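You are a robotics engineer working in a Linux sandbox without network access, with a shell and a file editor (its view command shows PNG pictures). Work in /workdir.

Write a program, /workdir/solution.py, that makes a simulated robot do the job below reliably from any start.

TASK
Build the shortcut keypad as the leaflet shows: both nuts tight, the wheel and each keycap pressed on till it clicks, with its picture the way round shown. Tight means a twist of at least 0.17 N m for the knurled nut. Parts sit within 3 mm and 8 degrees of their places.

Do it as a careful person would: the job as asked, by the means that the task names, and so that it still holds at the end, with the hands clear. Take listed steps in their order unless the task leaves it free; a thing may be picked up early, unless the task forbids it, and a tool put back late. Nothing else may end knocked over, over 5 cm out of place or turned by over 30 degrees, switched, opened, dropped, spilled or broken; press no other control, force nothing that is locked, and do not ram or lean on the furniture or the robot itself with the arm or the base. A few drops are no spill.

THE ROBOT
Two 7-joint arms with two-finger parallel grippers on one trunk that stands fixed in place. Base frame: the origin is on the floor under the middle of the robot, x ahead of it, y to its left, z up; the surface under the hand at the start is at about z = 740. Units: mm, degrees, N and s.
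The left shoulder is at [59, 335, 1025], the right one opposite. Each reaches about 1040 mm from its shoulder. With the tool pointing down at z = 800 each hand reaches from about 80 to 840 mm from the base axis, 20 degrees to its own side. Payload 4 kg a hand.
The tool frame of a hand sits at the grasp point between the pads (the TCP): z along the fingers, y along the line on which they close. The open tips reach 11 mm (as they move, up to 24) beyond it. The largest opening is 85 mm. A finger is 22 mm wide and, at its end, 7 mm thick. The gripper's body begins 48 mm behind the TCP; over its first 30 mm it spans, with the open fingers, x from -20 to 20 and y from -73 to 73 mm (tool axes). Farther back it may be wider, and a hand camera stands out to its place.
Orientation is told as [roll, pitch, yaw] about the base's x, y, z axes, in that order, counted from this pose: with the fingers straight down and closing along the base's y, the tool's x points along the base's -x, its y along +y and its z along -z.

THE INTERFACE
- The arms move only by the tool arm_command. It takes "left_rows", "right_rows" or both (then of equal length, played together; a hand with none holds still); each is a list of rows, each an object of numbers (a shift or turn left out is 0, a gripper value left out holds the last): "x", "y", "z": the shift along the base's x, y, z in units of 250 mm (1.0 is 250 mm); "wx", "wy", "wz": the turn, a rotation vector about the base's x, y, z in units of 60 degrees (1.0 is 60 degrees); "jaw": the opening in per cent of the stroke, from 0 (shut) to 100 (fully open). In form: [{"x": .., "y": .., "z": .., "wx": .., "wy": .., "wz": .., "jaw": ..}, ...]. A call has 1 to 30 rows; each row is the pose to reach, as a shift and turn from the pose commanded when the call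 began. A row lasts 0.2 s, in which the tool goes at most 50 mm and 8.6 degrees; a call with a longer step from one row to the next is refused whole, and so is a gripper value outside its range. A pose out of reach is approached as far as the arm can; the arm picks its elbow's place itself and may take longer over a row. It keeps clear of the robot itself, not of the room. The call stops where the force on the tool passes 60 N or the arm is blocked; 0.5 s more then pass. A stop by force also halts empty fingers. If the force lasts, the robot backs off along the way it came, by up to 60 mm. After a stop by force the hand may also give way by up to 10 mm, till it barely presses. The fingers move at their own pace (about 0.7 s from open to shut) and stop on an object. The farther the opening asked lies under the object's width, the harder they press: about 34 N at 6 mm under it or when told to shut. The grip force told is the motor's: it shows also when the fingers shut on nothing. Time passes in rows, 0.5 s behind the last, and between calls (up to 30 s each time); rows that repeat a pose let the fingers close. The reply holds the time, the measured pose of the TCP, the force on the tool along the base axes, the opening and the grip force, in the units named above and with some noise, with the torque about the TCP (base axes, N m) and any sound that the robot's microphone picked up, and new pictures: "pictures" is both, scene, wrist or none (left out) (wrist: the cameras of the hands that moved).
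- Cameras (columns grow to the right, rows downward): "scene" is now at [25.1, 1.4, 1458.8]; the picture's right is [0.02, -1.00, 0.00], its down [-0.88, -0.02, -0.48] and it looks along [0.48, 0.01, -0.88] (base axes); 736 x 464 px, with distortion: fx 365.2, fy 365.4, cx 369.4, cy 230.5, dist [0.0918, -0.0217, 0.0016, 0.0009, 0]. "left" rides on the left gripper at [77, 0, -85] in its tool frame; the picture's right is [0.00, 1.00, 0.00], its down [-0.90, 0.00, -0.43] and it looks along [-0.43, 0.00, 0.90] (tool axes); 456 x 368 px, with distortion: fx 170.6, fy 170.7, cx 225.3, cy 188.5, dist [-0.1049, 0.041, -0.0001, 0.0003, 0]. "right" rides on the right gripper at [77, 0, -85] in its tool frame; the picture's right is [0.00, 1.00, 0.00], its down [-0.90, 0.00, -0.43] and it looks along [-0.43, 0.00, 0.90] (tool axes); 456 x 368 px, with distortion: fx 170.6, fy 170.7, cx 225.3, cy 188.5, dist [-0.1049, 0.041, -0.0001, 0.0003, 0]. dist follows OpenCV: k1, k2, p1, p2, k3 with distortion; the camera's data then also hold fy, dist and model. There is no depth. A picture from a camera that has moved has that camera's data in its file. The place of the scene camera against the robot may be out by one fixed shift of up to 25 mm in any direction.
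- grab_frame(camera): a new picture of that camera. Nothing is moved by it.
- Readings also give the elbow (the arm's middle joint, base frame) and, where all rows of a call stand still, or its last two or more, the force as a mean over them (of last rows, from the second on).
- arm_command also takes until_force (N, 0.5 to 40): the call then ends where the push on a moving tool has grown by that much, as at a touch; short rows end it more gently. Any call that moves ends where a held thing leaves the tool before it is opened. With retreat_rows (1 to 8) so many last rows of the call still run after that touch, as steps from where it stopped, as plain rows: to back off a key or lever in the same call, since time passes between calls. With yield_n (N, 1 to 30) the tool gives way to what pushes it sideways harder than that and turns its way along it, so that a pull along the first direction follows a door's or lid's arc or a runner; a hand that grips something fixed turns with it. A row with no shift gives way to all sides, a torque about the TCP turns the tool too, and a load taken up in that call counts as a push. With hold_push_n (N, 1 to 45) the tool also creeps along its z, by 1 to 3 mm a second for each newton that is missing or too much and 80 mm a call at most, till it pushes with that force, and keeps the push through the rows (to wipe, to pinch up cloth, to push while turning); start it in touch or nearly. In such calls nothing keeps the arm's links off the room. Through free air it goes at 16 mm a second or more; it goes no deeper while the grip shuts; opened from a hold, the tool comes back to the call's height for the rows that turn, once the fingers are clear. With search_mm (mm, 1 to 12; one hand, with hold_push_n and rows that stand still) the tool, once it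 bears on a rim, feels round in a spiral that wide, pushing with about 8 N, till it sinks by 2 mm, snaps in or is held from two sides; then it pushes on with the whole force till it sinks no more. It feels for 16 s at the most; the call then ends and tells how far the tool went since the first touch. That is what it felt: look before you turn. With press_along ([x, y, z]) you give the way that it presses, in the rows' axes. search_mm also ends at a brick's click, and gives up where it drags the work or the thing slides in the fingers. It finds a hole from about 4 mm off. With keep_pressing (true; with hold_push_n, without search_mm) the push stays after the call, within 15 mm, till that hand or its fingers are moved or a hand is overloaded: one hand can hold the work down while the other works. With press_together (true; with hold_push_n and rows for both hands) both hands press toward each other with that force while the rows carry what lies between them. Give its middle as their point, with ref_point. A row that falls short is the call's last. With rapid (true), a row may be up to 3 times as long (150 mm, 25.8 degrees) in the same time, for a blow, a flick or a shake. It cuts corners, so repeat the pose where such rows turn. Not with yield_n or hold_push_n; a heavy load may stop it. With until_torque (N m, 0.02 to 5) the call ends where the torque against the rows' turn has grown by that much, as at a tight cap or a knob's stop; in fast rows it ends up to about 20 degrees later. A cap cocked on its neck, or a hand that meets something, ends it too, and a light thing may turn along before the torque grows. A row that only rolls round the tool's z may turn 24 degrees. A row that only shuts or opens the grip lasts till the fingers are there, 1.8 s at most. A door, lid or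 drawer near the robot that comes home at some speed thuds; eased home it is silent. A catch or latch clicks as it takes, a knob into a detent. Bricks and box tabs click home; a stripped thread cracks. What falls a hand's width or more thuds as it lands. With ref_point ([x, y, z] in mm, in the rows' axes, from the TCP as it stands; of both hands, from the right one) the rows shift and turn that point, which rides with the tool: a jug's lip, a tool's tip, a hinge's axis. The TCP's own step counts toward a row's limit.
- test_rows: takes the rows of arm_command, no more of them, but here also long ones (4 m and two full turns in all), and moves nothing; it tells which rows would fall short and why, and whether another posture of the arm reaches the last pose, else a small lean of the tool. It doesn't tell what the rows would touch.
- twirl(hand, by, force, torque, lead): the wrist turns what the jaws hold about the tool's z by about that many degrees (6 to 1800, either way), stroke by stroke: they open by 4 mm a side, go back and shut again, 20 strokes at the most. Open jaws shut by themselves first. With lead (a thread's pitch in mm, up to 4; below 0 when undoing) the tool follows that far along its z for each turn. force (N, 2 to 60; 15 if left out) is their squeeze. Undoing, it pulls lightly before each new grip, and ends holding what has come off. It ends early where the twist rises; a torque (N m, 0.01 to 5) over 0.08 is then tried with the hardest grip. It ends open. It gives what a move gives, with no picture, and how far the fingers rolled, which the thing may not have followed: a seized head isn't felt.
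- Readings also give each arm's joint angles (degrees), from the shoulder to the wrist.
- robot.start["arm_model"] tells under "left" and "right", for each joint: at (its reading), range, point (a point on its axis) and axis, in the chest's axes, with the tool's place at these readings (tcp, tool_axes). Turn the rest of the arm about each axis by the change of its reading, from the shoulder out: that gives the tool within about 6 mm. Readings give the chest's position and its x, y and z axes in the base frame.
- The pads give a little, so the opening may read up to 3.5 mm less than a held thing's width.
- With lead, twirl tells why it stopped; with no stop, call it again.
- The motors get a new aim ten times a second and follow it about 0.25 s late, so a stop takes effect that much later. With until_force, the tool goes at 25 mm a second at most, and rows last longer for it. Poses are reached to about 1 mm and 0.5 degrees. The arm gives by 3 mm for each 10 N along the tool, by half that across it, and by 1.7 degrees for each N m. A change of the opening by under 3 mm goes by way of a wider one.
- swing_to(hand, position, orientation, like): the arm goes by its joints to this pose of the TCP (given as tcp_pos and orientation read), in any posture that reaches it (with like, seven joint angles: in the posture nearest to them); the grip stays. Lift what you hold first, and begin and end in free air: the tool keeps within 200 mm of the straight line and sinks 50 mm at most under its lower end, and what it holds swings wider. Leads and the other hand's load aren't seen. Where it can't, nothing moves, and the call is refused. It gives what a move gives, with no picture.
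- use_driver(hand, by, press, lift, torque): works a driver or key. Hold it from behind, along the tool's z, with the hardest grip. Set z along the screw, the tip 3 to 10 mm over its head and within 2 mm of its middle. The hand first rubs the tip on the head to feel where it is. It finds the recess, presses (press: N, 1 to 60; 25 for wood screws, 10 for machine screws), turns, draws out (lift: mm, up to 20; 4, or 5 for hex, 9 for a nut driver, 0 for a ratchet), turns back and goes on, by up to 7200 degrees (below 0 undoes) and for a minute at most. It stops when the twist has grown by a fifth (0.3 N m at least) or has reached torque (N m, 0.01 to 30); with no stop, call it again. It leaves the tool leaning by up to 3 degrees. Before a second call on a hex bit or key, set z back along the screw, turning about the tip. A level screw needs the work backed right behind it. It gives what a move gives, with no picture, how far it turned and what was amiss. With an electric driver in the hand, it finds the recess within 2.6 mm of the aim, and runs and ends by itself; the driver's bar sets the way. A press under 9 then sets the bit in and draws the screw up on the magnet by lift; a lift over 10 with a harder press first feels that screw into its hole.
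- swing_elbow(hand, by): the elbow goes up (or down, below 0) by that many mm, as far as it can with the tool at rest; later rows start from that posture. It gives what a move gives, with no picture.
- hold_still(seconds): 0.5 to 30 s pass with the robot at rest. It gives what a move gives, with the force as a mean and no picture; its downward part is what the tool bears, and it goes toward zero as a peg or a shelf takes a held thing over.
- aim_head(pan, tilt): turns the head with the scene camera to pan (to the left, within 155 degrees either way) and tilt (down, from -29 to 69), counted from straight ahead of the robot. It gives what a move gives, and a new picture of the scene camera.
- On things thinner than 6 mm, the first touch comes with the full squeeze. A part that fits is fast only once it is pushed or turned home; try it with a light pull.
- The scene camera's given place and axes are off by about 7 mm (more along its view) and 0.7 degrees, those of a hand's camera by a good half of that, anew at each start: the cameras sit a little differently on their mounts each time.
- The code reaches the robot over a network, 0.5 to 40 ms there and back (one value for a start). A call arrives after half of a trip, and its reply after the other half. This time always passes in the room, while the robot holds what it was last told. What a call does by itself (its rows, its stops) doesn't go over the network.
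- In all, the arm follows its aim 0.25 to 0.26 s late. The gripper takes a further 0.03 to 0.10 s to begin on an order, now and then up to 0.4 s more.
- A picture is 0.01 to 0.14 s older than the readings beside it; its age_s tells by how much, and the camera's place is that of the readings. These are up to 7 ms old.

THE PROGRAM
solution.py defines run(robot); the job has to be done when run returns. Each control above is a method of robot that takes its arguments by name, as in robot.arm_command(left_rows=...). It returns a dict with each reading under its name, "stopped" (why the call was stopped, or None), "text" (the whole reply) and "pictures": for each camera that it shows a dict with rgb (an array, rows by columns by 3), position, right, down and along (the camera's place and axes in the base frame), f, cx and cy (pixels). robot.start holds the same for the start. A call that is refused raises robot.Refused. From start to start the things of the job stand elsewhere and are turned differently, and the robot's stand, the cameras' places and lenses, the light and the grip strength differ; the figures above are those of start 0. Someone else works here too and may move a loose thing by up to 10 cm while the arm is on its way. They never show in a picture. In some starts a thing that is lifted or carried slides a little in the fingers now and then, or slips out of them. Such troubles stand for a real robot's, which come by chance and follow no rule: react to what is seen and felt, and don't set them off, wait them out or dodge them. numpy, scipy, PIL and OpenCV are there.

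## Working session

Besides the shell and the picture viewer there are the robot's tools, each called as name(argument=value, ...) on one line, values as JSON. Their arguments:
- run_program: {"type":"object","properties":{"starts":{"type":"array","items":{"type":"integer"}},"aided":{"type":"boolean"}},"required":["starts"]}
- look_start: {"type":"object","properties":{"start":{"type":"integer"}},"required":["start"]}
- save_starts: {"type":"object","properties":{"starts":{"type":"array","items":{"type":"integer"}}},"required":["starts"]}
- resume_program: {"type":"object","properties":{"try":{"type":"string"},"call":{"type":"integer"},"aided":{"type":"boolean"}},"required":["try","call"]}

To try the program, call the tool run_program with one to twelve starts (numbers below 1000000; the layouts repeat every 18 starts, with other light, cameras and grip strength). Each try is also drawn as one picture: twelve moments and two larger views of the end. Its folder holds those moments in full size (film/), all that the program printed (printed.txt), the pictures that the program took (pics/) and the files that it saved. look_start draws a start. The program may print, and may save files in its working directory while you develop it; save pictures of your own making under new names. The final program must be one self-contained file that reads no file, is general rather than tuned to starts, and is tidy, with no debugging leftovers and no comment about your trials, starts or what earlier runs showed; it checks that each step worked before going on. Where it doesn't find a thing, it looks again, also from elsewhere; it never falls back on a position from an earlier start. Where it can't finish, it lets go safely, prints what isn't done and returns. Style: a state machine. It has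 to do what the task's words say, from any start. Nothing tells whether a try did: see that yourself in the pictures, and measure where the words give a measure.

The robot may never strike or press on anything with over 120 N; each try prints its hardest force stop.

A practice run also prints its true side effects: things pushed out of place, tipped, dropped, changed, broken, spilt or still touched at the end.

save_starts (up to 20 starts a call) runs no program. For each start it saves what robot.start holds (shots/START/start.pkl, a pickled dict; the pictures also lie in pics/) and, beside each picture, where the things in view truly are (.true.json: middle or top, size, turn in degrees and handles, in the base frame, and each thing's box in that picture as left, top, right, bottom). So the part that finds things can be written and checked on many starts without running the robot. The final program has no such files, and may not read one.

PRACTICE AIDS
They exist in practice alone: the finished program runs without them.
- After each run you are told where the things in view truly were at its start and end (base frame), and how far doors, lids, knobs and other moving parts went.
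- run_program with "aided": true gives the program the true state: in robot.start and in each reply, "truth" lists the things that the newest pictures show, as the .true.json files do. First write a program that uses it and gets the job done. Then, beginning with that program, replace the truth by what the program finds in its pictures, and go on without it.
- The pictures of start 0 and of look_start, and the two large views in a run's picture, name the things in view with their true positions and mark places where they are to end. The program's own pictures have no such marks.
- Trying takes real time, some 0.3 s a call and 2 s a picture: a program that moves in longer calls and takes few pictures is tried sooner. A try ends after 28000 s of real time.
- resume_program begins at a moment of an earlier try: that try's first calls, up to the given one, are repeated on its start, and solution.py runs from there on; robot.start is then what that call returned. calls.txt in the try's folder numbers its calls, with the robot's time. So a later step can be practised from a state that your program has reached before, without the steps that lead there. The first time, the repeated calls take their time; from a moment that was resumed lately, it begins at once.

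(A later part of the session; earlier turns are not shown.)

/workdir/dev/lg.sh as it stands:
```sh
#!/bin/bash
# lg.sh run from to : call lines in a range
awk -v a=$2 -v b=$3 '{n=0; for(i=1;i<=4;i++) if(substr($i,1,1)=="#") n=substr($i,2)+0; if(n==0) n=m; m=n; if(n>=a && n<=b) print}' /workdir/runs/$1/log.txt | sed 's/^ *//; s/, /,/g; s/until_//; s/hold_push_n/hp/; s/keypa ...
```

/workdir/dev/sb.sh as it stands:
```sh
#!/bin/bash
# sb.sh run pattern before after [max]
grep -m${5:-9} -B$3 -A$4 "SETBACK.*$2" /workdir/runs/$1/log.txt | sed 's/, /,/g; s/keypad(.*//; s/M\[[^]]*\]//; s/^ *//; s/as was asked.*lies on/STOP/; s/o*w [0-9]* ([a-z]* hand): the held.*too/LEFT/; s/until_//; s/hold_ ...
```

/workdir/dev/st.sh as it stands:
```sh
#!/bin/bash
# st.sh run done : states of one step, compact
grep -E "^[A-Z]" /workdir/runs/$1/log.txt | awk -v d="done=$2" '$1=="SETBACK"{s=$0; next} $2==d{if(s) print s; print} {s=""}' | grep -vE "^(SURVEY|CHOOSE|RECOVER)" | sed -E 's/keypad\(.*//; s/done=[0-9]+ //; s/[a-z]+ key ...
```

run_program(starts=[112,113,114,115,116,117,118,119,120,121,122,123], aided=true)

```text
start 112: the program ran to its end; ended at 2270 s after 1297 calls; force stops 0; side effects: none; picture: runs/047_start112/film.png
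truly, at the start (base frame, mm): keypad case middle [508.0, -63.0, 761.0], turned 153.0 degrees; flat battery middle [338.0, -31.0, 746.0], turned 50.0 degrees; switch board middle [289.0, 129.0, 751.0], turned 89.0 degrees; key plate middle [459.0, 164.0, 744.0], turned -84.0 degrees; knurled nut middle [263.0, 283.0, 748.0], turned 54.0 degrees; knurled nut middle [359.0, 166.0, 748.0], turned 55.0 degrees; red keycap middle [506.0, -273.0, 746.0], turned 99.0 degrees; green keycap middle [444.0, -220.0, 746.0], turned -142.0 degrees; yellow keycap middle [381.0, 58.0, 746.0], turned 81.0 degrees; blue keycap middle [318.0, -265.0, 746.0], turned 115.0 degrees; white keycap middle [580.0, -240.0, 746.0], turned 82.0 degrees; black keycap middle [510.0, -370.0, 746.0], turned 120.0 degrees; orange keycap middle [558.0, 36.0, 746.0], turned -139.0 degrees; purple keycap middle [543.0, -411.0, 746.0], turned -51.0 degrees; keypad wheel middle [366.0, -135.0, 748.0], turned 85.0 degrees; keypad leaflet middle [758.0, -76.0, 873.0], turned -89.0 degrees
truly, at the end (base frame, mm): keypad case middle [507.0, -63.0, 761.0], turned 153.0 degrees; switch board middle [507.0, -62.0, 770.0], turned 153.0 degrees; key plate middle [507.0, -62.0, 765.0], turned 153.0 degrees; knurled nut middle [453.0, 60.0, 748.0], turned 53.0 degrees; knurled nut middle [359.0, 166.0, 748.0], turned 55.0 degrees; red keycap middle [506.0, -273.0, 746.0], turned 99.0 degrees; green keycap middle [444.0, -220.0, 746.0], turned -142.0 degrees; yellow keycap middle [381.0, 58.0, 746.0], turned 81.0 degrees; blue keycap middle [318.0, -265.0, 746.0], turned 115.0 degrees; white keycap middle [580.0, -240.0, 746.0], turned 82.0 degrees; black keycap middle [510.0, -370.0, 746.0], turned 120.0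 degrees; orange keycap middle [558.0, 36.0, 746.0], turned -139.0 degrees; purple keycap middle [543.0, -411.0, 746.0], turned -51.0 degrees; keypad wheel middle [366.0, -135.0, 748.0], turned 85.0 degrees; lid middle [650.0, 570.0, 908.0], turned -95.0 degrees; putty eraser middle [398.0, -610.0, 749.0], turned -98.0 degrees
not done: nut, nut, red keycap, green keycap, white keycap, black keycap, yellow keycap, orange keycap, blue keycap, purple keycap, wheel

start 113: the program ran to its end; ended at 1042 s after 613 calls; force stops 0; side effects: none; picture: runs/047_start113/film.png
truly, at the start (base frame, mm): keypad case middle [534.0, -7.0, 761.0], turned 95.0 degrees; flat battery middle [371.0, 92.0, 746.0], turned -134.0 degrees; switch board middle [429.0, 254.0, 751.0], turned -166.0 degrees; key plate middle [627.0, 251.0, 744.0], turned 68.0 degrees; knurled nut middle [340.0, 163.0, 748.0], turned 120.0 degrees; knurled nut middle [523.0, 142.0, 748.0], turned 131.0 degrees; red keycap middle [550.0, -221.0, 746.0], turned -173.0 degrees; green keycap middle [662.0, -402.0, 746.0], turned 79.0 degrees; yellow keycap middle [687.0, -54.0, 746.0], turned -125.0 degrees; blue keycap middle [517.0, -266.0, 746.0], turned -8.0 degrees; white keycap middle [447.0, 5.0, 746.0], turned 153.0 degrees; black keycap middle [591.0, -211.0, 746.0], turned 106.0 degrees; orange keycap middle [634.0, -14.0, 746.0], turned -69.0 degrees; purple keycap middle [467.0, -81.0, 746.0], turned -121.0 degrees; keypad wheel middle [541.0, -164.0, 748.0], turned 86.0 degrees; keypad leaflet middle [827.0, 31.0, 873.0], turned -87.0 degrees
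truly, at the end (base frame, mm): keypad case middle [536.0, -7.0, 761.0], turned 95.0 degrees; switch board middle [536.0, -8.0, 770.0], turned -85.0 degrees; key plate middle [536.0, -8.0, 765.0], turned -85.0 degrees; knurled nut middle [528.0, 75.0, 777.0], turned 86.0 degrees; knurled nut middle [543.0, -90.0, 777.0], turned 25.0 degrees; red keycap middle [548.0, 44.0, 779.0], turned -85.0 degrees; green keycap middle [550.0, 21.0, 779.0], turned -85.0 degrees; yellow keycap middle [552.0, -2.0, 779.0], turned -85.0 degrees; blue keycap middle [554.0, -25.0, 779.0], turned -85.0 degrees; white keycap middle [514.0, 40.0, 779.0], turned -85.0 degrees; black keycap middle [516.0, 18.0, 779.0], turned -85.0 degrees; orange keycap middle [518.0, -5.0, 779.0], turned -85.0 degrees; purple keycap middle [521.0, -28.0, 779.0], turned -85.0 degrees; keypad wheel middle [540.0, -57.0, 779.0], turned 60.0 degrees; putty eraser middle [498.0, -610.0, 749.0], turned -98.0 degrees; pastels middle [598.0, -600.0, 750.0], turned -84.0 degrees
the keypad is built

start 114: the program ran to its end; ended at 1089 s after 644 calls; force stops 0; side effects: none; picture: runs/047_start114/film.png
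truly, at the start (base frame, mm): keypad case middle [632.0, -215.0, 761.0], turned -108.0 degrees; flat battery middle [510.0, 116.0, 746.0], turned 137.0 degrees; switch board middle [438.0, 311.0, 751.0], turned 93.0 degrees; key plate middle [547.0, 276.0, 744.0], turned -87.0 degrees; knurled nut middle [390.0, 56.0, 748.0], turned 148.0 degrees; knurled nut middle [288.0, 105.0, 748.0], turned 179.0 degrees; red keycap middle [442.0, 0.0, 746.0], turned -31.0 degrees; green keycap middle [335.0, -97.0, 746.0], turned -19.0 degrees; yellow keycap middle [512.0, 55.0, 746.0], turned 170.0 degrees; blue keycap middle [512.0, -120.0, 746.0], turned -112.0 degrees; white keycap middle [283.0, 29.0, 746.0], turned 116.0 degrees; black keycap middle [334.0, 31.0, 746.0], turned -173.0 degrees; orange keycap middle [495.0, -193.0, 746.0], turned -111.0 degrees; purple keycap middle [423.0, -183.0, 746.0], turned -2.0 degrees; keypad wheel middle [571.0, 116.0, 748.0], turned -167.0 degrees; putty eraser middle [448.0, -460.0, 749.0], turned -98.0 degrees
truly, at the end (base frame, mm): keypad case middle [485.0, -50.0, 761.0], turned -150.0 degrees; switch board middle [485.0, -51.0, 770.0], turned 30.0 degrees; key plate middle [485.0, -50.0, 765.0], turned 30.0 degrees; knurled nut middle [557.0, -9.0, 777.0], turned 101.0 degrees; knurled nut middle [413.0, -92.0, 777.0], turned 161.0 degrees; red keycap middle [433.0, -61.0, 779.0], turned 30.0 degrees; green keycap middle [453.0, -49.0, 779.0], turned 30.0 degrees; yellow keycap middle [473.0, -38.0, 779.0], turned 31.0 degrees; blue keycap middle [493.0, -26.0, 779.0], turned 30.0 degrees; white keycap middle [451.0, -90.0, 779.0], turned 31.0 degrees; black keycap middle [470.0, -79.0, 779.0], turned 30.0 degrees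; orange keycap middle [490.0, -67.0, 779.0], turned 31.0 degrees; purple keycap middle [510.0, -56.0, 779.0], turned 30.0 degrees; keypad wheel middle [528.0, -26.0, 779.0], turned 164.0 degrees; putty eraser middle [448.0, -460.0, 749.0], turned -98.0 degrees; pastels middle [548.0, -450.0, 750.0], turned -84.0 degrees
setback: the fingers did not close on the nut
the keypad is built

start 115: the program ran to its end; ended at 1084 s after 639 calls; force stops 0; side effects: none; picture: runs/047_start115/film.png
truly, at the start (base frame, mm): keypad case middle [582.0, 70.0, 761.0], turned -162.0 degrees; flat battery middle [411.0, 235.0, 746.0], turned -30.0 degrees; switch board middle [511.0, 258.0, 751.0], turned -79.0 degrees; key plate middle [628.0, 315.0, 744.0], turned -91.0 degrees; knurled nut middle [613.0, 178.0, 748.0], turned -135.0 degrees; knurled nut middle [369.0, 109.0, 748.0], turned 65.0 degrees; red keycap middle [677.0, -47.0, 746.0], turned 116.0 degrees; green keycap middle [494.0, -80.0, 746.0], turned -94.0 degrees; yellow keycap middle [370.0, 173.0, 746.0], turned -116.0 degrees; blue keycap middle [432.0, 82.0, 746.0], turned 3.0 degrees; white keycap middle [634.0, -350.0, 746.0], turned -44.0 degrees; black keycap middle [400.0, -96.0, 746.0], turned 149.0 degrees; orange keycap middle [550.0, -367.0, 746.0], turned 9.0 degrees; purple keycap middle [628.0, -268.0, 746.0], turned 157.0 degrees; keypad wheel middle [418.0, 19.0, 748.0], turned 33.0 degrees; putty eraser middle [498.0, -510.0, 749.0], turned -98.0 degrees
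truly, at the end (base frame, mm): keypad case middle [583.0, 67.0, 761.0], turned -162.0 degrees; switch board middle [583.0, 67.0, 770.0], turned -161.0 degrees; key plate middle [582.0, 67.0, 765.0], turned -161.0 degrees; knurled nut middle [504.0, 41.0, 777.0], turned 132.0 degrees; knurled nut middle [662.0, 94.0, 777.0], turned -146.0 degrees; red keycap middle [636.0, 67.0, 779.0], turned -161.0 degrees; green keycap middle [614.0, 60.0, 779.0], turned -161.0 degrees; yellow keycap middle [592.0, 52.0, 779.0], turned -161.0 degrees; blue keycap middle [570.0, 45.0, 779.0], turned -161.0 degrees; white keycap middle [625.0, 99.0, 779.0], turned -161.0 degrees; black keycap middle [603.0, 92.0, 779.0], turned -162.0 degrees; orange keycap middle [581.0, 85.0, 779.0], turned -162.0 degrees; purple keycap middle [559.0, 77.0, 779.0], turned -162.0 degrees; keypad wheel middle [536.0, 52.0, 779.0], turned 21.0 degrees; putty eraser middle [498.0, -510.0, 749.0], turned -98.0 degrees; pastels middle [598.0, -500.0, 750.0], turned -84.0 degrees
setback: the fingers did not close on the yellow keycap
the keypad is built

start 116: the program ran to its end; ended at 1065 s after 650 calls; force stops 0; side effects: none; picture: runs/047_start116/film.png
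truly, at the start (base frame, mm): keypad case middle [429.0, 71.0, 761.0], turned 6.0 degrees; flat battery middle [411.0, 230.0, 746.0], turned -6.0 degrees; switch board middle [507.0, 340.0, 751.0], turned 88.0 degrees; key plate middle [604.0, 214.0, 744.0], turned 92.0 degrees; knurled nut middle [351.0, 410.0, 748.0], turned -113.0 degrees; knurled nut middle [384.0, -79.0, 748.0], turned -139.0 degrees; red keycap middle [579.0, -63.0, 746.0], turned -36.0 degrees; green keycap middle [413.0, -1.0, 746.0], turned -154.0 degrees; yellow keycap middle [584.0, -204.0, 746.0], turned -135.0 degrees; blue keycap middle [544.0, 146.0, 746.0], turned -168.0 degrees; white keycap middle [474.0, 150.0, 746.0], turned -136.0 degrees; black keycap middle [485.0, -94.0, 746.0], turned 0.0 degrees; orange keycap middle [522.0, -187.0, 746.0], turned 17.0 degrees; purple keycap middle [636.0, -123.0, 746.0], turned -76.0 degrees; keypad wheel middle [360.0, -195.0, 748.0], turned -71.0 degrees; keypad leaflet middle [786.0, -14.0, 873.0], turned -85.0 degrees
truly, at the end (base frame, mm): keypad case middle [427.0, 72.0, 761.0], turned 4.0 degrees; switch board middle [426.0, 72.0, 770.0], turned 4.0 degrees; key plate middle [426.0, 73.0, 765.0], turned 4.0 degrees; knurled nut middle [344.0, 67.0, 777.0], turned 154.0 degrees; knurled nut middle [509.0, 77.0, 777.0], turned 23.0 degrees; red keycap middle [375.0, 86.0, 779.0], turned 4.0 degrees; green keycap middle [398.0, 88.0, 779.0], turned 4.0 degrees; yellow keycap middle [421.0, 89.0, 779.0], turned 4.0 degrees; blue keycap middle [444.0, 91.0, 779.0], turned 4.0 degrees; white keycap middle [378.0, 52.0, 779.0], turned 4.0 degrees; black keycap middle [401.0, 54.0, 779.0], turned 4.0 degrees; orange keycap middle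 [424.0, 55.0, 779.0], turned 3.0 degrees; purple keycap middle [446.0, 57.0, 779.0], turned 3.0 degrees; keypad wheel middle [475.0, 75.0, 779.0], turned -39.0 degrees; putty eraser middle [448.0, -510.0, 749.0], turned -98.0 degrees; pastels middle [548.0, -500.0, 750.0], turned -84.0 degrees
setback: the fingers did not close on the nut
the keypad is built

start 117: the program ran to its end; ended at 1208 s after 704 calls; force stops 0; side effects: none; picture: runs/047_start117/film.png
truly, at the start (base frame, mm): keypad case middle [486.0, 80.0, 761.0], turned 46.0 degrees; flat battery middle [271.0, 112.0, 746.0], turned 85.0 degrees; switch board middle [412.0, 285.0, 751.0], turned -99.0 degrees; key plate middle [562.0, 312.0, 744.0], turned -89.0 degrees; knurled nut middle [708.0, 309.0, 748.0], turned 5.0 degrees; knurled nut middle [326.0, 292.0, 748.0], turned -117.0 degrees; red keycap middle [429.0, -79.0, 746.0], turned 70.0 degrees; green keycap middle [497.0, -44.0, 746.0], turned 60.0 degrees; yellow keycap middle [359.0, -140.0, 746.0], turned -159.0 degrees; blue keycap middle [383.0, -84.0, 746.0], turned -108.0 degrees; white keycap middle [641.0, -210.0, 746.0], turned 126.0 degrees; black keycap middle [303.0, -97.0, 746.0], turned -83.0 degrees; orange keycap middle [350.0, -270.0, 746.0], turned 11.0 degrees; purple keycap middle [505.0, -117.0, 746.0], turned -180.0 degrees; keypad wheel middle [451.0, -249.0, 748.0], turned 29.0 degrees; keypad leaflet middle [735.0, 42.0, 873.0], turned -82.0 degrees
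truly, at the end (base frame, mm): keypad case middle [489.0, 80.0, 761.0], turned 46.0 degrees; switch board middle [489.0, 80.0, 770.0], turned -133.0 degrees; key plate middle [489.0, 80.0, 765.0], turned -133.0 degrees; knurled nut middle [432.0, 20.0, 777.0], turned -109.0 degrees; knurled nut middle [546.0, 141.0, 777.0], turned -180.0 degrees; red keycap middle [535.0, 105.0, 779.0], turned -133.0 degrees; green keycap middle [519.0, 88.0, 779.0], turned -133.0 degrees; yellow keycap middle [504.0, 71.0, 779.0], turned -133.0 degrees; blue keycap middle [488.0, 55.0, 779.0], turned -133.0 degrees; white keycap middle [511.0, 128.0, 779.0], turned -134.0 degrees; black keycap middle [495.0, 112.0, 779.0], turned -133.0 degrees; orange keycap middle [479.0, 95.0, 779.0], turned -133.0 degrees; purple keycap middle [463.0, 78.0, 779.0], turned -133.0 degrees; keypad wheel middle [455.0, 45.0, 779.0], turned -43.0 degrees; putty eraser middle [398.0, -510.0, 749.0], turned -98.0 degrees; pastels middle [498.0, -500.0, 750.0], turned -84.0 degrees
setback: the part slipped out of the fingers
setback: the fingers did not close on the nut
the keypad is built

start 118: the program ran to its end; ended at 1142 s after 673 calls; force stops 0; side effects: none; picture: runs/047_start118/film.png
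truly, at the start (base frame, mm): keypad case middle [467.0, 4.0, 761.0], turned -93.0 degrees; flat battery middle [350.0, 25.0, 746.0], turned -156.0 degrees; switch board middle [471.0, 241.0, 751.0], turned 91.0 degrees; key plate middle [596.0, 134.0, 744.0], turned 73.0 degrees; knurled nut middle [464.0, -154.0, 748.0], turned -160.0 degrees; knurled nut middle [585.0, -8.0, 748.0], turned 152.0 degrees; red keycap middle [547.0, -86.0, 746.0], turned 176.0 degrees; green keycap middle [435.0, -408.0, 746.0], turned -60.0 degrees; yellow keycap middle [536.0, -320.0, 746.0], turned -94.0 degrees; blue keycap middle [606.0, -325.0, 746.0], turned -42.0 degrees; white keycap middle [503.0, -232.0, 746.0], turned 52.0 degrees; black keycap middle [653.0, -58.0, 746.0], turned 26.0 degrees; orange keycap middle [354.0, -117.0, 746.0], turned 119.0 degrees; purple keycap middle [336.0, -38.0, 746.0], turned 179.0 degrees; keypad wheel middle [362.0, -157.0, 748.0], turned 87.0 degrees; keypad leaflet middle [799.0, -105.0, 873.0], turned -86.0 degrees
truly, at the end (base frame, mm): keypad case middle [467.0, 0.0, 761.0], turned -94.0 degrees; switch board middle [467.0, -1.0, 770.0], turned 86.0 degrees; key plate middle [466.0, 0.0, 765.0], turned 86.0 degrees; knurled nut middle [461.0, -83.0, 777.0], turned 163.0 degrees; knurled nut middle [472.0, 83.0, 777.0], turned 9.0 degrees; red keycap middle [446.0, -49.0, 779.0], turned 87.0 degrees; green keycap middle [448.0, -26.0, 779.0], turned 87.0 degrees; yellow keycap middle [449.0, -3.0, 779.0], turned 87.0 degrees; blue keycap middle [451.0, 20.0, 779.0], turned 87.0 degrees; white keycap middle [480.0, -52.0, 779.0], turned 86.0 degrees; black keycap middle [482.0, -29.0, 779.0], turned 87.0 degrees; orange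 keycap middle [483.0, -6.0, 779.0], turned 87.0 degrees; purple keycap middle [485.0, 17.0, 779.0], turned 87.0 degrees; keypad wheel middle [470.0, 48.0, 779.0], turned 23.0 degrees; putty eraser middle [448.0, -610.0, 749.0], turned -98.0 degrees; lid middle [700.0, 570.0, 908.0], turned -95.0 degrees
setback: the part slipped out of the fingers
setback: the part slipped out of the fingers
setback: the part slipped out of the fingers
the keypad is built

start 119: the program ran to its end; ended at 1164 s after 504 calls; force stops 0; side effects: none; picture: runs/047_start119/film.png
truly, at the start (base frame, mm): keypad case middle [536.0, 66.0, 761.0], turned -109.0 degrees; flat battery middle [357.0, 246.0, 746.0], turned 28.0 degrees; switch board middle [514.0, 310.0, 751.0], turned -96.0 degrees; key plate middle [657.0, 293.0, 744.0], turned -90.0 degrees; knurled nut middle [672.0, 31.0, 748.0], turned -69.0 degrees; knurled nut middle [679.0, 102.0, 748.0], turned -22.0 degrees; red keycap middle [570.0, -171.0, 746.0], turned -114.0 degrees; green keycap middle [577.0, -242.0, 746.0], turned 123.0 degrees; yellow keycap middle [329.0, 154.0, 746.0], turned 16.0 degrees; blue keycap middle [637.0, 132.0, 746.0], turned -152.0 degrees; white keycap middle [420.0, 191.0, 746.0], turned 66.0 degrees; black keycap middle [710.0, -247.0, 746.0], turned -77.0 degrees; orange keycap middle [430.0, 83.0, 746.0], turned -41.0 degrees; purple keycap middle [617.0, -201.0, 746.0], turned 105.0 degrees; keypad wheel middle [418.0, -20.0, 748.0], turned -58.0 degrees; keypad leaflet middle [843.0, 187.0, 873.0], turned -100.0 degrees
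truly, at the end (base frame, mm): keypad case middle [535.0, 65.0, 761.0], turned -109.0 degrees; switch board middle [535.0, 65.0, 770.0], turned -110.0 degrees; key plate middle [622.0, 137.0, 753.0], turned -106.0 degrees; knurled nut middle [672.0, 31.0, 748.0], turned -69.0 degrees; knurled nut middle [679.0, 102.0, 748.0], turned -22.0 degrees; red keycap middle [570.0, -171.0, 746.0], turned -114.0 degrees; green keycap middle [577.0, -242.0, 746.0], turned 123.0 degrees; yellow keycap middle [329.0, 154.0, 746.0], turned 16.0 degrees; blue keycap middle [641.0, 129.0, 746.0], turned -154.0 degrees; white keycap middle [420.0, 191.0, 746.0], turned 66.0 degrees; black keycap middle [710.0, -247.0, 746.0], turned -77.0 degrees; orange keycap middle [430.0, 83.0, 746.0], turned -41.0 degrees; purple keycap middle [617.0, -201.0, 746.0], turned 105.0 degrees; keypad wheel middle [418.0, -20.0, 748.0], turned -58.0 degrees; putty eraser middle [498.0, -510.0, 749.0], turned -98.0 degrees; pastels middle [598.0, -500.0, 750.0], turned -84.0 degrees
setback: the plate does not go in
setback: the part slipped out of the fingers
setback: the fingers met something on their way to the plate
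setback: the fingers met something on their way to the plate
setback: the fingers met something on their way to the plate
setback: the fingers met something on their way to the plate
setback: the plate is not found
setback: the fingers met something on their way to the plate
setback: the fingers met something on their way to the plate
setback: the fingers met something on their way to the plate
setback: the fingers met something on their way to the plate
setback: the plate is not found
not done: plate, nut, nut, red keycap, green keycap, white keycap, black keycap, yellow keycap, orange keycap, blue keycap, purple keycap, wheel

start 120: the program ran to its end; ended at 1067 s after 631 calls; force stops 0; side effects: none; picture: runs/047_start120/film.png
truly, at the start (base frame, mm): keypad case middle [344.0, 26.0, 761.0], turned -87.0 degrees; flat battery middle [354.0, 261.0, 746.0], turned 159.0 degrees; switch board middle [440.0, 150.0, 751.0], turned -93.0 degrees; key plate middle [585.0, 251.0, 744.0], turned -86.0 degrees; knurled nut middle [361.0, 180.0, 748.0], turned 168.0 degrees; knurled nut middle [447.0, -65.0, 748.0], turned 159.0 degrees; red keycap middle [583.0, -261.0, 746.0], turned 163.0 degrees; green keycap middle [518.0, -154.0, 746.0], turned 106.0 degrees; yellow keycap middle [594.0, -213.0, 746.0], turned 130.0 degrees; blue keycap middle [424.0, -190.0, 746.0], turned 135.0 degrees; white keycap middle [526.0, -74.0, 746.0], turned -57.0 degrees; black keycap middle [680.0, -266.0, 746.0], turned -161.0 degrees; orange keycap middle [550.0, -193.0, 746.0], turned 121.0 degrees; purple keycap middle [499.0, -18.0, 746.0], turned -123.0 degrees; keypad wheel middle [473.0, -388.0, 748.0], turned -19.0 degrees; keypad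 leaflet middle [803.0, 51.0, 873.0], turned -84.0 degrees
truly, at the end (base frame, mm): keypad case middle [346.0, 26.0, 761.0], turned -86.0 degrees; switch board middle [346.0, 25.0, 770.0], turned -86.0 degrees; key plate middle [346.0, 25.0, 765.0], turned -86.0 degrees; knurled nut middle [352.0, -57.0, 777.0], turned 61.0 degrees; knurled nut middle [340.0, 108.0, 777.0], turned 113.0 degrees; red keycap middle [359.0, 77.0, 779.0], turned -86.0 degrees; green keycap middle [361.0, 54.0, 779.0], turned -86.0 degrees; yellow keycap middle [363.0, 31.0, 779.0], turned -86.0 degrees; blue keycap middle [364.0, 8.0, 779.0], turned -86.0 degrees; white keycap middle [325.0, 74.0, 779.0], turned -86.0 degrees; black keycap middle [327.0, 51.0, 779.0], turned -86.0 degrees; orange keycap middle [329.0, 28.0, 779.0], turned -86.0 degrees; purple keycap middle [330.0, 5.0, 779.0], turned -86.0 degrees; keypad wheel middle [350.0, -23.0, 779.0], turned -13.0 degrees; putty eraser middle [448.0, -610.0, 749.0], turned -98.0 degrees; lid middle [700.0, 570.0, 908.0], turned -95.0 degrees
the keypad is built

start 121: the program ran to its end; ended at 1292 s after 780 calls; force stops 0; side effects: none; picture: runs/047_start121/film.png
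truly, at the start (base frame, mm): keypad case middle [434.0, 40.0, 761.0], turned 109.0 degrees; flat battery middle [317.0, 64.0, 746.0], turned -68.0 degrees; switch board middle [415.0, 252.0, 751.0], turned 94.0 degrees; key plate middle [542.0, 281.0, 744.0], turned -96.0 degrees; knurled nut middle [605.0, 29.0, 748.0], turned 75.0 degrees; knurled nut middle [556.0, 62.0, 748.0], turned 118.0 degrees; red keycap middle [557.0, -30.0, 746.0], turned 162.0 degrees; green keycap middle [335.0, -138.0, 746.0], turned 77.0 degrees; yellow keycap middle [388.0, -230.0, 746.0], turned -23.0 degrees; blue keycap middle [608.0, -239.0, 746.0], turned -146.0 degrees; white keycap middle [437.0, -350.0, 746.0], turned -36.0 degrees; black keycap middle [403.0, -114.0, 746.0], turned 151.0 degrees; orange keycap middle [448.0, -259.0, 746.0], turned 156.0 degrees; purple keycap middle [280.0, -201.0, 746.0], turned 47.0 degrees; keypad wheel middle [652.0, -181.0, 748.0], turned 72.0 degrees; keypad leaflet middle [743.0, 81.0, 873.0], turned -88.0 degrees
truly, at the end (base frame, mm): keypad case middle [431.0, 36.0, 761.0], turned 107.0 degrees; switch board middle [431.0, 35.0, 770.0], turned 107.0 degrees; key plate middle [431.0, 35.0, 765.0], turned 107.0 degrees; knurled nut middle [406.0, 115.0, 777.0], turned -114.0 degrees; knurled nut middle [456.0, -43.0, 777.0], turned 174.0 degrees; red keycap middle [429.0, -18.0, 779.0], turned 108.0 degrees; green keycap middle [422.0, 4.0, 779.0], turned 107.0 degrees; yellow keycap middle [416.0, 26.0, 779.0], turned 107.0 degrees; blue keycap middle [409.0, 48.0, 779.0], turned 107.0 degrees; white keycap middle [462.0, -8.0, 779.0], turned 107.0 degrees; black keycap middle [455.0, 14.0, 779.0], turned 107.0 degrees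; orange keycap middle [448.0, 36.0, 779.0], turned 108.0 degrees; purple keycap middle [441.0, 58.0, 779.0], turned 108.0 degrees; keypad wheel middle [416.0, 82.0, 779.0], turned -61.0 degrees; putty eraser middle [398.0, -560.0, 749.0], turned -98.0 degrees; pastels middle [498.0, -550.0, 750.0], turned -84.0 degrees
setback: the board does not go in
the keypad is built

start 122: the program ran to its end; ended at 1147 s after 667 calls; force stops 0; side effects: none; picture: runs/047_start122/film.png
truly, at the start (base frame, mm): keypad case middle [473.0, -37.0, 761.0], turned -18.0 degrees; flat battery middle [443.0, 165.0, 746.0], turned -127.0 degrees; switch board middle [368.0, 331.0, 751.0], turned 2.0 degrees; key plate middle [565.0, 243.0, 744.0], turned 82.0 degrees; knurled nut middle [650.0, 79.0, 748.0], turned 6.0 degrees; knurled nut middle [384.0, -152.0, 748.0], turned 111.0 degrees; red keycap middle [290.0, -78.0, 746.0], turned 14.0 degrees; green keycap middle [427.0, -210.0, 746.0], turned -47.0 degrees; yellow keycap middle [370.0, 82.0, 746.0], turned -69.0 degrees; blue keycap middle [492.0, 97.0, 746.0], turned 104.0 degrees; white keycap middle [449.0, -260.0, 746.0], turned -39.0 degrees; black keycap middle [570.0, -322.0, 746.0], turned -177.0 degrees; orange keycap middle [480.0, -131.0, 746.0], turned 29.0 degrees; purple keycap middle [592.0, 114.0, 746.0], turned 154.0 degrees; keypad wheel middle [543.0, -178.0, 748.0], turned -172.0 degrees; keypad leaflet middle [788.0, -60.0, 873.0], turned -88.0 degrees
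truly, at the end (base frame, mm): keypad case middle [476.0, -39.0, 761.0], turned -21.0 degrees; switch board middle [475.0, -39.0, 770.0], turned 159.0 degrees; key plate middle [475.0, -39.0, 765.0], turned 159.0 degrees; knurled nut middle [553.0, -69.0, 777.0], turned 144.0 degrees; knurled nut middle [399.0, -8.0, 777.0], turned -56.0 degrees; red keycap middle [515.0, -73.0, 779.0], turned 159.0 degrees; green keycap middle [494.0, -65.0, 779.0], turned 158.0 degrees; yellow keycap middle [473.0, -56.0, 779.0], turned 159.0 degrees; blue keycap middle [451.0, -48.0, 779.0], turned 158.0 degrees; white keycap middle [528.0, -41.0, 779.0], turned 159.0 degrees; black keycap middle [506.0, -33.0, 779.0], turned 159.0 degrees; orange keycap middle [485.0, -24.0, 779.0], turned 158.0 degrees; purple keycap middle [464.0, -16.0, 779.0], turned 158.0 degrees; keypad wheel middle [429.0, -21.0, 779.0], turned -133.0 degrees; putty eraser middle [448.0, -560.0, 749.0], turned -98.0 degrees; pastels middle [548.0, -550.0, 750.0], turned -84.0 degrees
setback: the part slipped out of the fingers
setback: the part slipped out of the fingers
the keypad is built

start 123: the program ran to its end; ended at 1258 s after 739 calls; force stops 0; side effects: none; picture: runs/047_start123/film.png
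truly, at the start (base frame, mm): keypad case middle [431.0, -19.0, 761.0], turned -90.0 degrees; flat battery middle [331.0, 304.0, 746.0], turned 70.0 degrees; switch board middle [456.0, 205.0, 751.0], turned -85.0 degrees; key plate middle [550.0, 73.0, 744.0], turned 91.0 degrees; knurled nut middle [283.0, -53.0, 748.0], turned -176.0 degrees; knurled nut middle [349.0, -123.0, 748.0], turned 61.0 degrees; red keycap middle [428.0, -238.0, 746.0], turned 78.0 degrees; green keycap middle [392.0, -163.0, 746.0], turned 79.0 degrees; yellow keycap middle [370.0, 44.0, 746.0], turned 53.0 degrees; blue keycap middle [397.0, -290.0, 746.0], turned -92.0 degrees; white keycap middle [562.0, -290.0, 746.0], turned 47.0 degrees; black keycap middle [514.0, -119.0, 746.0], turned 169.0 degrees; orange keycap middle [457.0, -176.0, 746.0], turned 12.0 degrees; purple keycap middle [308.0, 5.0, 746.0], turned 106.0 degrees; keypad wheel middle [350.0, -10.0, 748.0], turned -76.0 degrees; keypad leaflet middle [724.0, -94.0, 873.0], turned -98.0 degrees
truly, at the end (base frame, mm): keypad case middle [432.0, -16.0, 761.0], turned -92.0 degrees; switch board middle [432.0, -16.0, 770.0], turned -92.0 degrees; key plate middle [432.0, -16.0, 765.0], turned -92.0 degrees; knurled nut middle [435.0, 67.0, 777.0], turned 128.0 degrees; knurled nut middle [428.0, -99.0, 777.0], turned -34.0 degrees; red keycap middle [451.0, 33.0, 779.0], turned -92.0 degrees; green keycap middle [450.0, 10.0, 779.0], turned -92.0 degrees; yellow keycap middle [449.0, -13.0, 779.0], turned -92.0 degrees; blue keycap middle [448.0, -36.0, 779.0], turned -92.0 degrees; white keycap middle [417.0, 34.0, 779.0], turned -92.0 degrees; black keycap middle [416.0, 11.0, 779.0], turned -92.0 degrees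; orange keycap middle [415.0, -12.0, 779.0], turned -92.0 degrees; purple keycap middle [414.0, -35.0, 779.0], turned -92.0 degrees; keypad wheel middle [430.0, -65.0, 779.0], turned -138.0 degrees; lid middle [650.0, 570.0, 908.0], turned -95.0 degrees; putty eraser middle [398.0, -610.0, 749.0], turned -98.0 degrees
setback: the part slipped out of the fingers
setback: the white keycap does not click
the keypad is built
```

```bash
cd /workdir/dev; ./st.sh 047_start112 3 | cut -c1-1300; ./sb.sh 047_start119 "go in" 34 0 | grep -vE "^(CARRY|RETRY|INSERT|LAY)" | cut -c1-125 | sed -n '1,14p'; ./sb.sh 047_start119 "slipped" 8 0;  ./sb.sh 047_start119 "met some" 6 0 3 | cut -c1-120
```

```text
CHECK #94 plate l 180 (458.9 163.7 0.0 y-84.1) | .CALIBRATE #108 nut r 180 None | .SEARCH #118 nut l 180 (263.3 282.5 0.0 y0.0) | AIM #121 nut l 0 (263.6 282.5 0.0 y0.0) | GRASP #127 nut l 0 (263.6 282.5 0.0 y0.0) | SET_ASIDE #133 nut l 0 (263.6 282.5 0.0 y0.0) | SEARCH #140 nut l 0 (453.3 59.9 0.0 y0.0) | AIM #143 nut l 30 (359.3 166.4 0.0 y0.0) | AIM #146 nut l 30 (453.3 60.3 0.0 y0.0) | AIM #149 nut l 30 (359.3 166.6 0.0 y0.0) | AIM #152 nut l 30 (453.0 60.3 0.0 y0.0) | AIM #155 nut l 30 (359.2 166.2 0.0 y0.0) | AIM #158 nut l 30 (453.1 60.0 0.0 y0.0) | AIM #161 nut l 30 (359.2 166.3 0.0 y0.0) | AIM #164 nut l 30 (453.5 59.9 0.0 y0.0) | AIM #167 nut l 30 (359.8 166.8 0.0 y0.0) | AIM #170 nut l 30 (453.0 60.4 0.0 y0.0) | AIM #173 nut l 30 (359.2 166.5 0.0 y0.0) | AIM #176 nut l 30 (452.1 60.6 0.0 y0.0) | AIM #179 nut l 30 (358.7 166.8 0.0 y0.0) | AIM #182 nut l 30 (453.1 60.0 0.0 y0.0) | AIM #185 nut l 30 (359.1 166.4 0.0 y0.0) | AIM #188 nut l 30 (453.0 59.9 0.0 y0.0) | AIM #191 nut l 30 (359.0 166.3 0.0 y0.0) | AIM #194 nut l 30 (453.4 60.0 0.0 y0.0) | AIM #197 nut l 30 (359.1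 166.4 0.0 y0.0) | AIM #200 nut l 30 (453.5 60.0 0.0 y0.0) | AIM #203 nut l 30 (359.1 166.4 0.0 y0.0) | AIM #206 nut l 30 (452.8 60.1 0.0 y0.0) | AIM #209 nut l 30 (359.3 166.6 0.0 y0.0) | AIM #212 nut l
AIM done=2 #75 t121 plate left turn=180 part(656.6 293.4 0.0 y-89.6) 
#76 t123 l n1 -> 656.1 293.7 68.4 y90.2 w67.1 F[0.5,-0.4,-1.0] 
#77 t126 l n2 force=3 -> 656.1 293.2 22.7 y90.6 w67.0 F[0.2,0.1,0.4] 
#78 t127 l n3 force=3 -> 656.4 293.6 18.9 y90.5 w67.0 F[-0.3,0.1,-0.1] 
#79 t129 l n1 jaw=0 -> 656.9 293.3 19.7 y90.5 w58.1 F[0.7,-0.6,-0.2] | plate [ 0.1 -0.3 -15.7] y-90 tilt0 g35
GRASP done=2 #79 t129 plate left turn=180 part(656.6 293.4 0.0 y-89.6) 
#80 t130 l n4 -> 656.7 293.1 47.9 y90.5 w58.1 F[-0.4,-0.4,-1.2] | plate [ 0.3 -0.1 -15.9] y-90 tilt0 g35
#81 t133 l n11 -> 625.9 80.0 48.6 y69.9 w58.1 F[-0.4,0.8,-1.4] | plate [ 0.1 0. -20.6] y-110 tilt0 g34
#82 t134 l n1 -> 625.0 80.9 73.0 y70.0 w58.1 F[0.0,0.2,-0.9] | plate [ 0. 0.1 -20. ] y-110 tilt0 g35
#83 t134 l n1 -> 625.2 80.6 73.1 y70.0 w58.1 F[0.4,0.0,-0.4] | plate [ -0.2 -0.6 -20.1] y-110 tilt0 g35
#85 t136 l n2 -> 610.7 39.7 71.2 y70.3 w58.1 F[0.2,-0.5,-0.1] | plate [ -0.7 -0.7 -20.2] y-110 tilt1 g35
#86 t138 l n4 -> 536.5 64.5 73.6 y70.3 w58.1 F[-0.3,-0.6,-0.2] | plate [ -0.5 -0.5 -20.6] y-110 tilt1 g34
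#87 t139 l n1 force=3 -> 536.6 64.0 68.5 y69.9 w58.1 F[0.1,0.2,-0.7] | plate [ 0.4 0. -20.5] y-110 tilt0 g35
#88 t141 l n10 force=2 -> 536.4 65.4 65.8 y70.3 w58.1 F[-0.2,0.3,-1.2] STOP | plate [ -0.4 -0.4 -20.8] y-110 tilt0 g35
AIM done=2 #114 t197 plate left turn=180 part(657.2 293.5 0.0 y-89.7) 
#115 t202 l n1 -> 655.0 293.8 72.0 y90.4 w67.9 F[0.0,-0.1,-0.3] 
#116 t204 l n2 force=3 -> 655.6 293.4 24.5 y90.4 w67.9 F[0.4,0.4,0.1] 
#117 t205 l n4 force=3 -> 657.8 292.3 19.6 y90.4 w67.9 F[0.3,0.0,-0.1] 
#118 t207 l n1 jaw=0 -> 657.3 292.4 19.9 y90.4 w58.1 F[0.5,0.0,0.7] | plate [ -0.3 0.6 -15.9] y-90 tilt0 g35
GRASP done=2 #118 t207 plate left turn=180 part(657.2 293.5 0.0 y-89.7) 
#119 t208 l n4 -> 658.0 293.5 48.7 y90.4 w58.1 F[0.3,0.4,-0.5] | plate [ 0. 0.5 -15.7] y-90 tilt0 g35
#120 t212 l n12 -> 617.4 56.8 47.7 y70.1 w0.0 F[-0.3,0.2,0.2] LEFT | nut [ 54.6 -25.8 -39.7] y-69 tilt0 g28
SETBACK the part slipped out of the fingers
AIM done=2 #128 t224 plate left turn=180 part(622.7 137.1 9.2 y-106.0) 
#129 t229 l n2 jaw=67 -> 615.0 139.2 101.8 y74.1 w67.3 F[0.5,1.4,0.1] 
#130 t230 l n1 -> 615.3 139.1 102.1 y74.1 w67.3 F[-0.6,-0.2,0.2] 
AIM done=2 #131 t230 plate left turn=180 part(622.9 137.2 9.0 y-106.0) 
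#132 t235 l n3 -> 600.9 142.0 77.0 y73.8 w67.3 F[0.3,0.4,-0.2] 
#133 t237 l n2 force=3 -> 609.8 140.7 49.2 y74.2 w67.3 F[0.1,1.5,0.9] STOP 
SETBACK the fingers met something on their way to the plate
--
AIM done=2 #141 t251 plate left turn=180 part(622.7 137.0 8.9 y-106.0) 
#142 t256 l n2 jaw=67 -> 615.5 137.9 100.1 y74.1 w67.3 F[0.0,-0.4,0.7] 
#143 t257 l n1 -> 615.7 137.8 100.0 y74.1 w67.3 F[0.6,0.1,0.2] 
AIM done=2 #144 t257 plate left turn=180 part(622.7 137.0 9.0 y-106.0) 
#145 t263 l n3 -> 601.1 142.4 76.4 y73.6 w67.3 F[-0.6,-0.3,0.3] 
#146 t265 l n2 force=3 -> 609.1 140.3 48.9 y74.0 w67.3 F[-0.3,-0.7,1.3] STOP 
SETBACK the fingers met something on their way to the plate
--
AIM done=2 #154 t277 plate left turn=180 part(622.7 137.4 8.9 y-106.0) 
#155 t283 l n2 jaw=67 -> 617.6 141.5 100.6 y74.0 w67.3 F[-0.1,0.8,0.5] 
#156 t284 l n1 -> 617.9 141.4 100.5 y74.0 w67.3 F[0.7,-0.4,0.6] 
AIM done=2 #157 t284 plate left turn=180 part(622.6 137.2 8.9 y-106.0) 
#158 t289 l n3 -> 600.7 143.9 74.6 y73.8 w67.3 F[0.3,0.5,-0.4] 
#159 t291 l n2 force=3 -> 609.5 141.8 49.1 y73.9 w67.3 F[0.3,-0.3,0.2] STOP 
SETBACK the fingers met something on their way to the plate
```

```bash
cd /workdir/dev; cat ../runs/0{2[4-9],3[0-8],4[2-7]}*/log.txt | grep -A1 "^SETBACK" | grep -v "^--" | paste - - | grep -v RECOVER | sed -E 's/^SETBACK //; s/\t([A-Z_]+) done=[0-9]+ #[0-9]+ t[0-9]+ ([a-z]+ keycap|[a-z]+).*/ \/ \1 \2/; s/[a-z]+ keycap/cap/g' | sort | uniq -c | sort -rn | head -30;  ./sb.sh 047_start123 "click" 12 0 | cut -c1-140; ./st.sh 047_start121 1 | cut -c1-900; grep -c ^SEARCH ../runs/047_start121/log.txt;  grep ^SEARCH ../runs/047_start121/log.txt | awk '{print $2,$5}' | uniq -c | tr '\n' ' '
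```

```text
     18 drop / CARRY cap
     17 the fingers met something on their way to the cap / GRASP cap
     16 the part slipped out of the fingers / CARRY cap
     16 the battery is out of reach / AIM battery
     12 the fingers met something on their way to the nut / GRASP nut
     10 the fingers met something on their way to the plate / GRASP plate
     10 the fingers met something on their way to the battery / GRASP battery
     10 drop / CARRY nut
      9 the part slipped out of the fingers / CARRY nut
      9 the fingers did not close on the cap / GRASP cap
      9 the cap is out of reach / AIM cap
      9 the cap is not found / SEARCH cap
      9 the battery does not go in / RETRY battery
      8 there is no clear way past the leaflet / AIM nut
      8 the part slipped out of the fingers / CARRY board
      8 the board is not found / SEARCH board
      7 the part slipped out of the fingers / CARRY plate
      6 the fingers did not close on the battery / GRASP battery
      5 the pictures of the right hand do not agree / CALIBRATE board
      5 the nut is not found / SEARCH nut
      5 the fingers met something on their way to the board / GRASP board
      4 the fingers did not close on the nut / GRASP nut
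      4 drop / CARRY wheel
      3 the plate does not go in / RETRY plate
      3 the part slipped out of the fingers / INSERT plate
      3 the part slipped out of the fingers / CARRY battery
      3 the fingers did not close on the board / GRASP board
      2 the plate is not found / SEARCH plate
      2 the part slipped out of the fingers / SET_ASIDE cap
      2 the keypad is not where it was / CARRY cap
#456 t805 r n2 -> 372.5 -57.4 76.5 y-92.7 w0.2 F[0.5,0.5,0.5] LEFT | white [ -2.5 -25.6 -70.5] y87 tilt180 g35
#457 t806 r n1 -> 372.5 -57.3 76.7 y-92.7 w0.2 F[-1.2,0.0,0.0] | white [ -2.5 -25.7 -70.7] y87 tilt180 g36
#459 t808 r n3 -> 375.1 34.4 78.8 y-92.6 w0.2 F[1.2,-0.3,-0.2] | yellow [ -5.1 9.6 -72.8] y53 tilt0 g36
CARRY done=7 #459 t808 white keycap right turn=0 part(561.9 -290.1 0.0 y47.0) 
#460 t809 r n2 -> 416.1 33.4 79.4 y-92.5 w0.2 F[-0.3,-0.2,0.0] | red [ 34.9 -0.4 -40.4] y-92 tilt0 g36
#461 t810 r n1 force=3 -> 415.9 33.4 67.9 y-92.5 w0.2 F[-0.2,0.1,-0.8] | red [ 35.1 -0.4 -28.9] y-92 tilt0 g36
#462 t812 r n10 force=2 -> 417.0 35.2 60.2 y-92.5 w0.2 F[0.7,0.3,0.4] STOP | red [ 34. -2.2 -21.2] y-92 tilt0 g35
INSERT done=7 #462 t812 white keycap right turn=0 part(561.9 -290.1 0.0 y47.0) 
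#463 t815 r n8 hp=14 -> 416.9 35.2 59.8 y-92.4 w0.2 F[-2.4,-3.6,13.6] | red [ 34.1 -2.2 -20.8] y-92 tilt0 g34
#464 t817 r n8 hp=16 -> 416.9 35.2 59.8 y-92.4 w0.2 F[-2.2,-4.6,15.4] | red [ 34.1 -2.2 -20.8] y-92 tilt0 g34
#465 t819 r n8 hp=19 -> 416.9 35.3 59.8 y-92.5 w0.2 F[-5.1,-5.3,20.2] | red [ 34.1 -2.3 -20.8] y-92 tilt0 g34
#466 t821 r n8 hp=22 -> 417.0 35.3 59.7 y-92.5 w0.2 F[-5.3,-5.7,22.5] | red [ 34. -2.3 -20.7] y-92 tilt0 g34
SETBACK the white keycap does not click
CHECK #43 battery l 0 (316.8 63.8 0.0 y112.9) | AIM #48 board l 0 (415.0 251.4 0.0 y94.5) | GRASP #52 board l 0 (415.0 251.4 0.0 y94.5) | CARRY #58 board l 0 (415.0 251.4 0.0 y94.5) | INSERT #61 board l 0 (415.0 251.4 0.0 y94.5) | LAY_DOWN #63 board l 0 (415.0 251.4 0.0 y94.5) | RETRY #63 board l 0 (415.0 251.4 0.0 y94.5) | CARRY #69 board l 0 (415.0 251.4 0.0 y94.5) | INSERT #72 board l 0 (415.0 251.4 0.0 y94.5) | LAY_DOWN #74 board l 0 (415.0 251.4 0.0 y94.5) | SETBACK the board does not go in| RETRY #74 board l 0 (415.0 251.4 0.0 y94.5) | AIM #86 board l 0 (416.2 251.3 0.0 y94.4) | AIM #89 board l 0 (416.3 251.3 0.0 y94.4) | GRASP #93 board l 0 (416.3 251.3 0.0 y94.4) | CARRY #99 board l 0 (416.3 251.3 0.0 y94.4) | INSERT #103 board l 0 (416.3 251.3 0.0 y94.4) | LAY_DOWN #105 board l 0 (416.3 251.3 0.0 y94.4) | 
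47
      5 done=3 nut       4 done=4 nut       1 done=5 red       1 done=6 green       1 done=7 white       1 done=8 black       1 done=9 yellow       1 done=10 orange      30 done=11 blue       1 done=12 purple       1 done=13 wheel 
```

```bash
cd /workdir/dev; ./lg.sh 047_start123 452 456; ./st.sh 047_start121 11 | cut -c1-600; grep -E "^SEARCH done=11" ../runs/047_start121/log.txt | head -3; ls ../runs/047_start121/s*.pkl | tail -4
```

```text
#452 t794 r n1 jaw=0 -> 562.1 -290.2 25.7 y47.1 w17.9 F[0.6,-0.1,-0.3] M[0.01,-0.02,-0.04] | white [ -0.1 0.2 -19.7] y47 tilt0 g44
GRASP done=7 #452 t794 white keycap right turn=0 part(561.9 -290.1 0.0 y47.0) 
#453 t795 r n4 -> 562.8 -289.8 53.3 y47.1 w17.9 F[-0.5,0.5,-0.7] M[-0.02,0.0,-0.02] | white [ -0.8 -0.2 -19.3] y47 tilt0 g44
#454 t802 r n30 -> 316.1 -174.2 53.2 y-135.9 w17.9 F[0.0,-0.4,0.2] M[-0.04,-0.04,0.0] | white [ -0.1 0.2 -19.2] y-136 tilt0 g44
#455 t804 r n10 -> 371.3 -56.4 53.1 y-92.6 w17.5 F[0.2,-0.1,-0.1] M[0.02,0.03,0.02] 
#456 t805 r n2 -> 372.5 -57.4 76.5 y-92.7 w0.2 F[0.5,0.5,0.5] M[0.03,-0.01,0.0] w 2 (right hand): the held thing left the too | white [ -2.5 -25.6 -70.5] y87 tilt180 g35
CHECK #581 r 180 (447.5 -258.3 0.0 y155.5) | SEARCH #586 r 180 (607.4 -239.5 0.0 y-147.0) | AIM #589 r 0 None | .................SEARCH #649 r 0 (607.7 -239.4 0.0 y-145.5) | AIM #652 r 0 None | .........SEARCH #680 r 0 (607.4 -239.3 0.0 y-145.5) | AIM #683 r 90 (607.5 -239.5 0.0 y-147.0) | GRASP #687 r 90 (607.5 -239.5 0.0 y-147.0) | CARRY #687 r 90 (607.5 -239.5 0.0 y-147.0) | SET_ASIDE #692 r 90 (607.5 -239.5 0.0 y-147.0) | SEARCH #698 r 90 (357.0 -3.4 0.0 y180.0) | AIM #701 r 180 (356.8 -3.4 0.0 y180.0) | GRASP #705 r 180 (356.8 -3.4 0.0 y180.0) | CARRY #711 r 180 (356.8 -3.4 0.0 y180.0) | 
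SEARCH done=11 #586 t990 blue keycap right turn=180 part(607.4 -239.5 0.0 y-147.0) keypad(431.1 35.2 0.0 y107.0) cpu0.5
SEARCH done=11 #592 t996 blue keycap right turn=0 partNone keypad(431.1 35.2 0.0 y107.0) cpu0.2
SEARCH done=11 #595 t998 blue keycap right turn=0 partNone keypad(431.1 35.2 0.0 y107.0) cpu0.2
../runs/047_start121/s583.pkl
../runs/047_start121/s695.pkl
../runs/047_start121/s723.pkl
../runs/047_start121/s751.pkl
```

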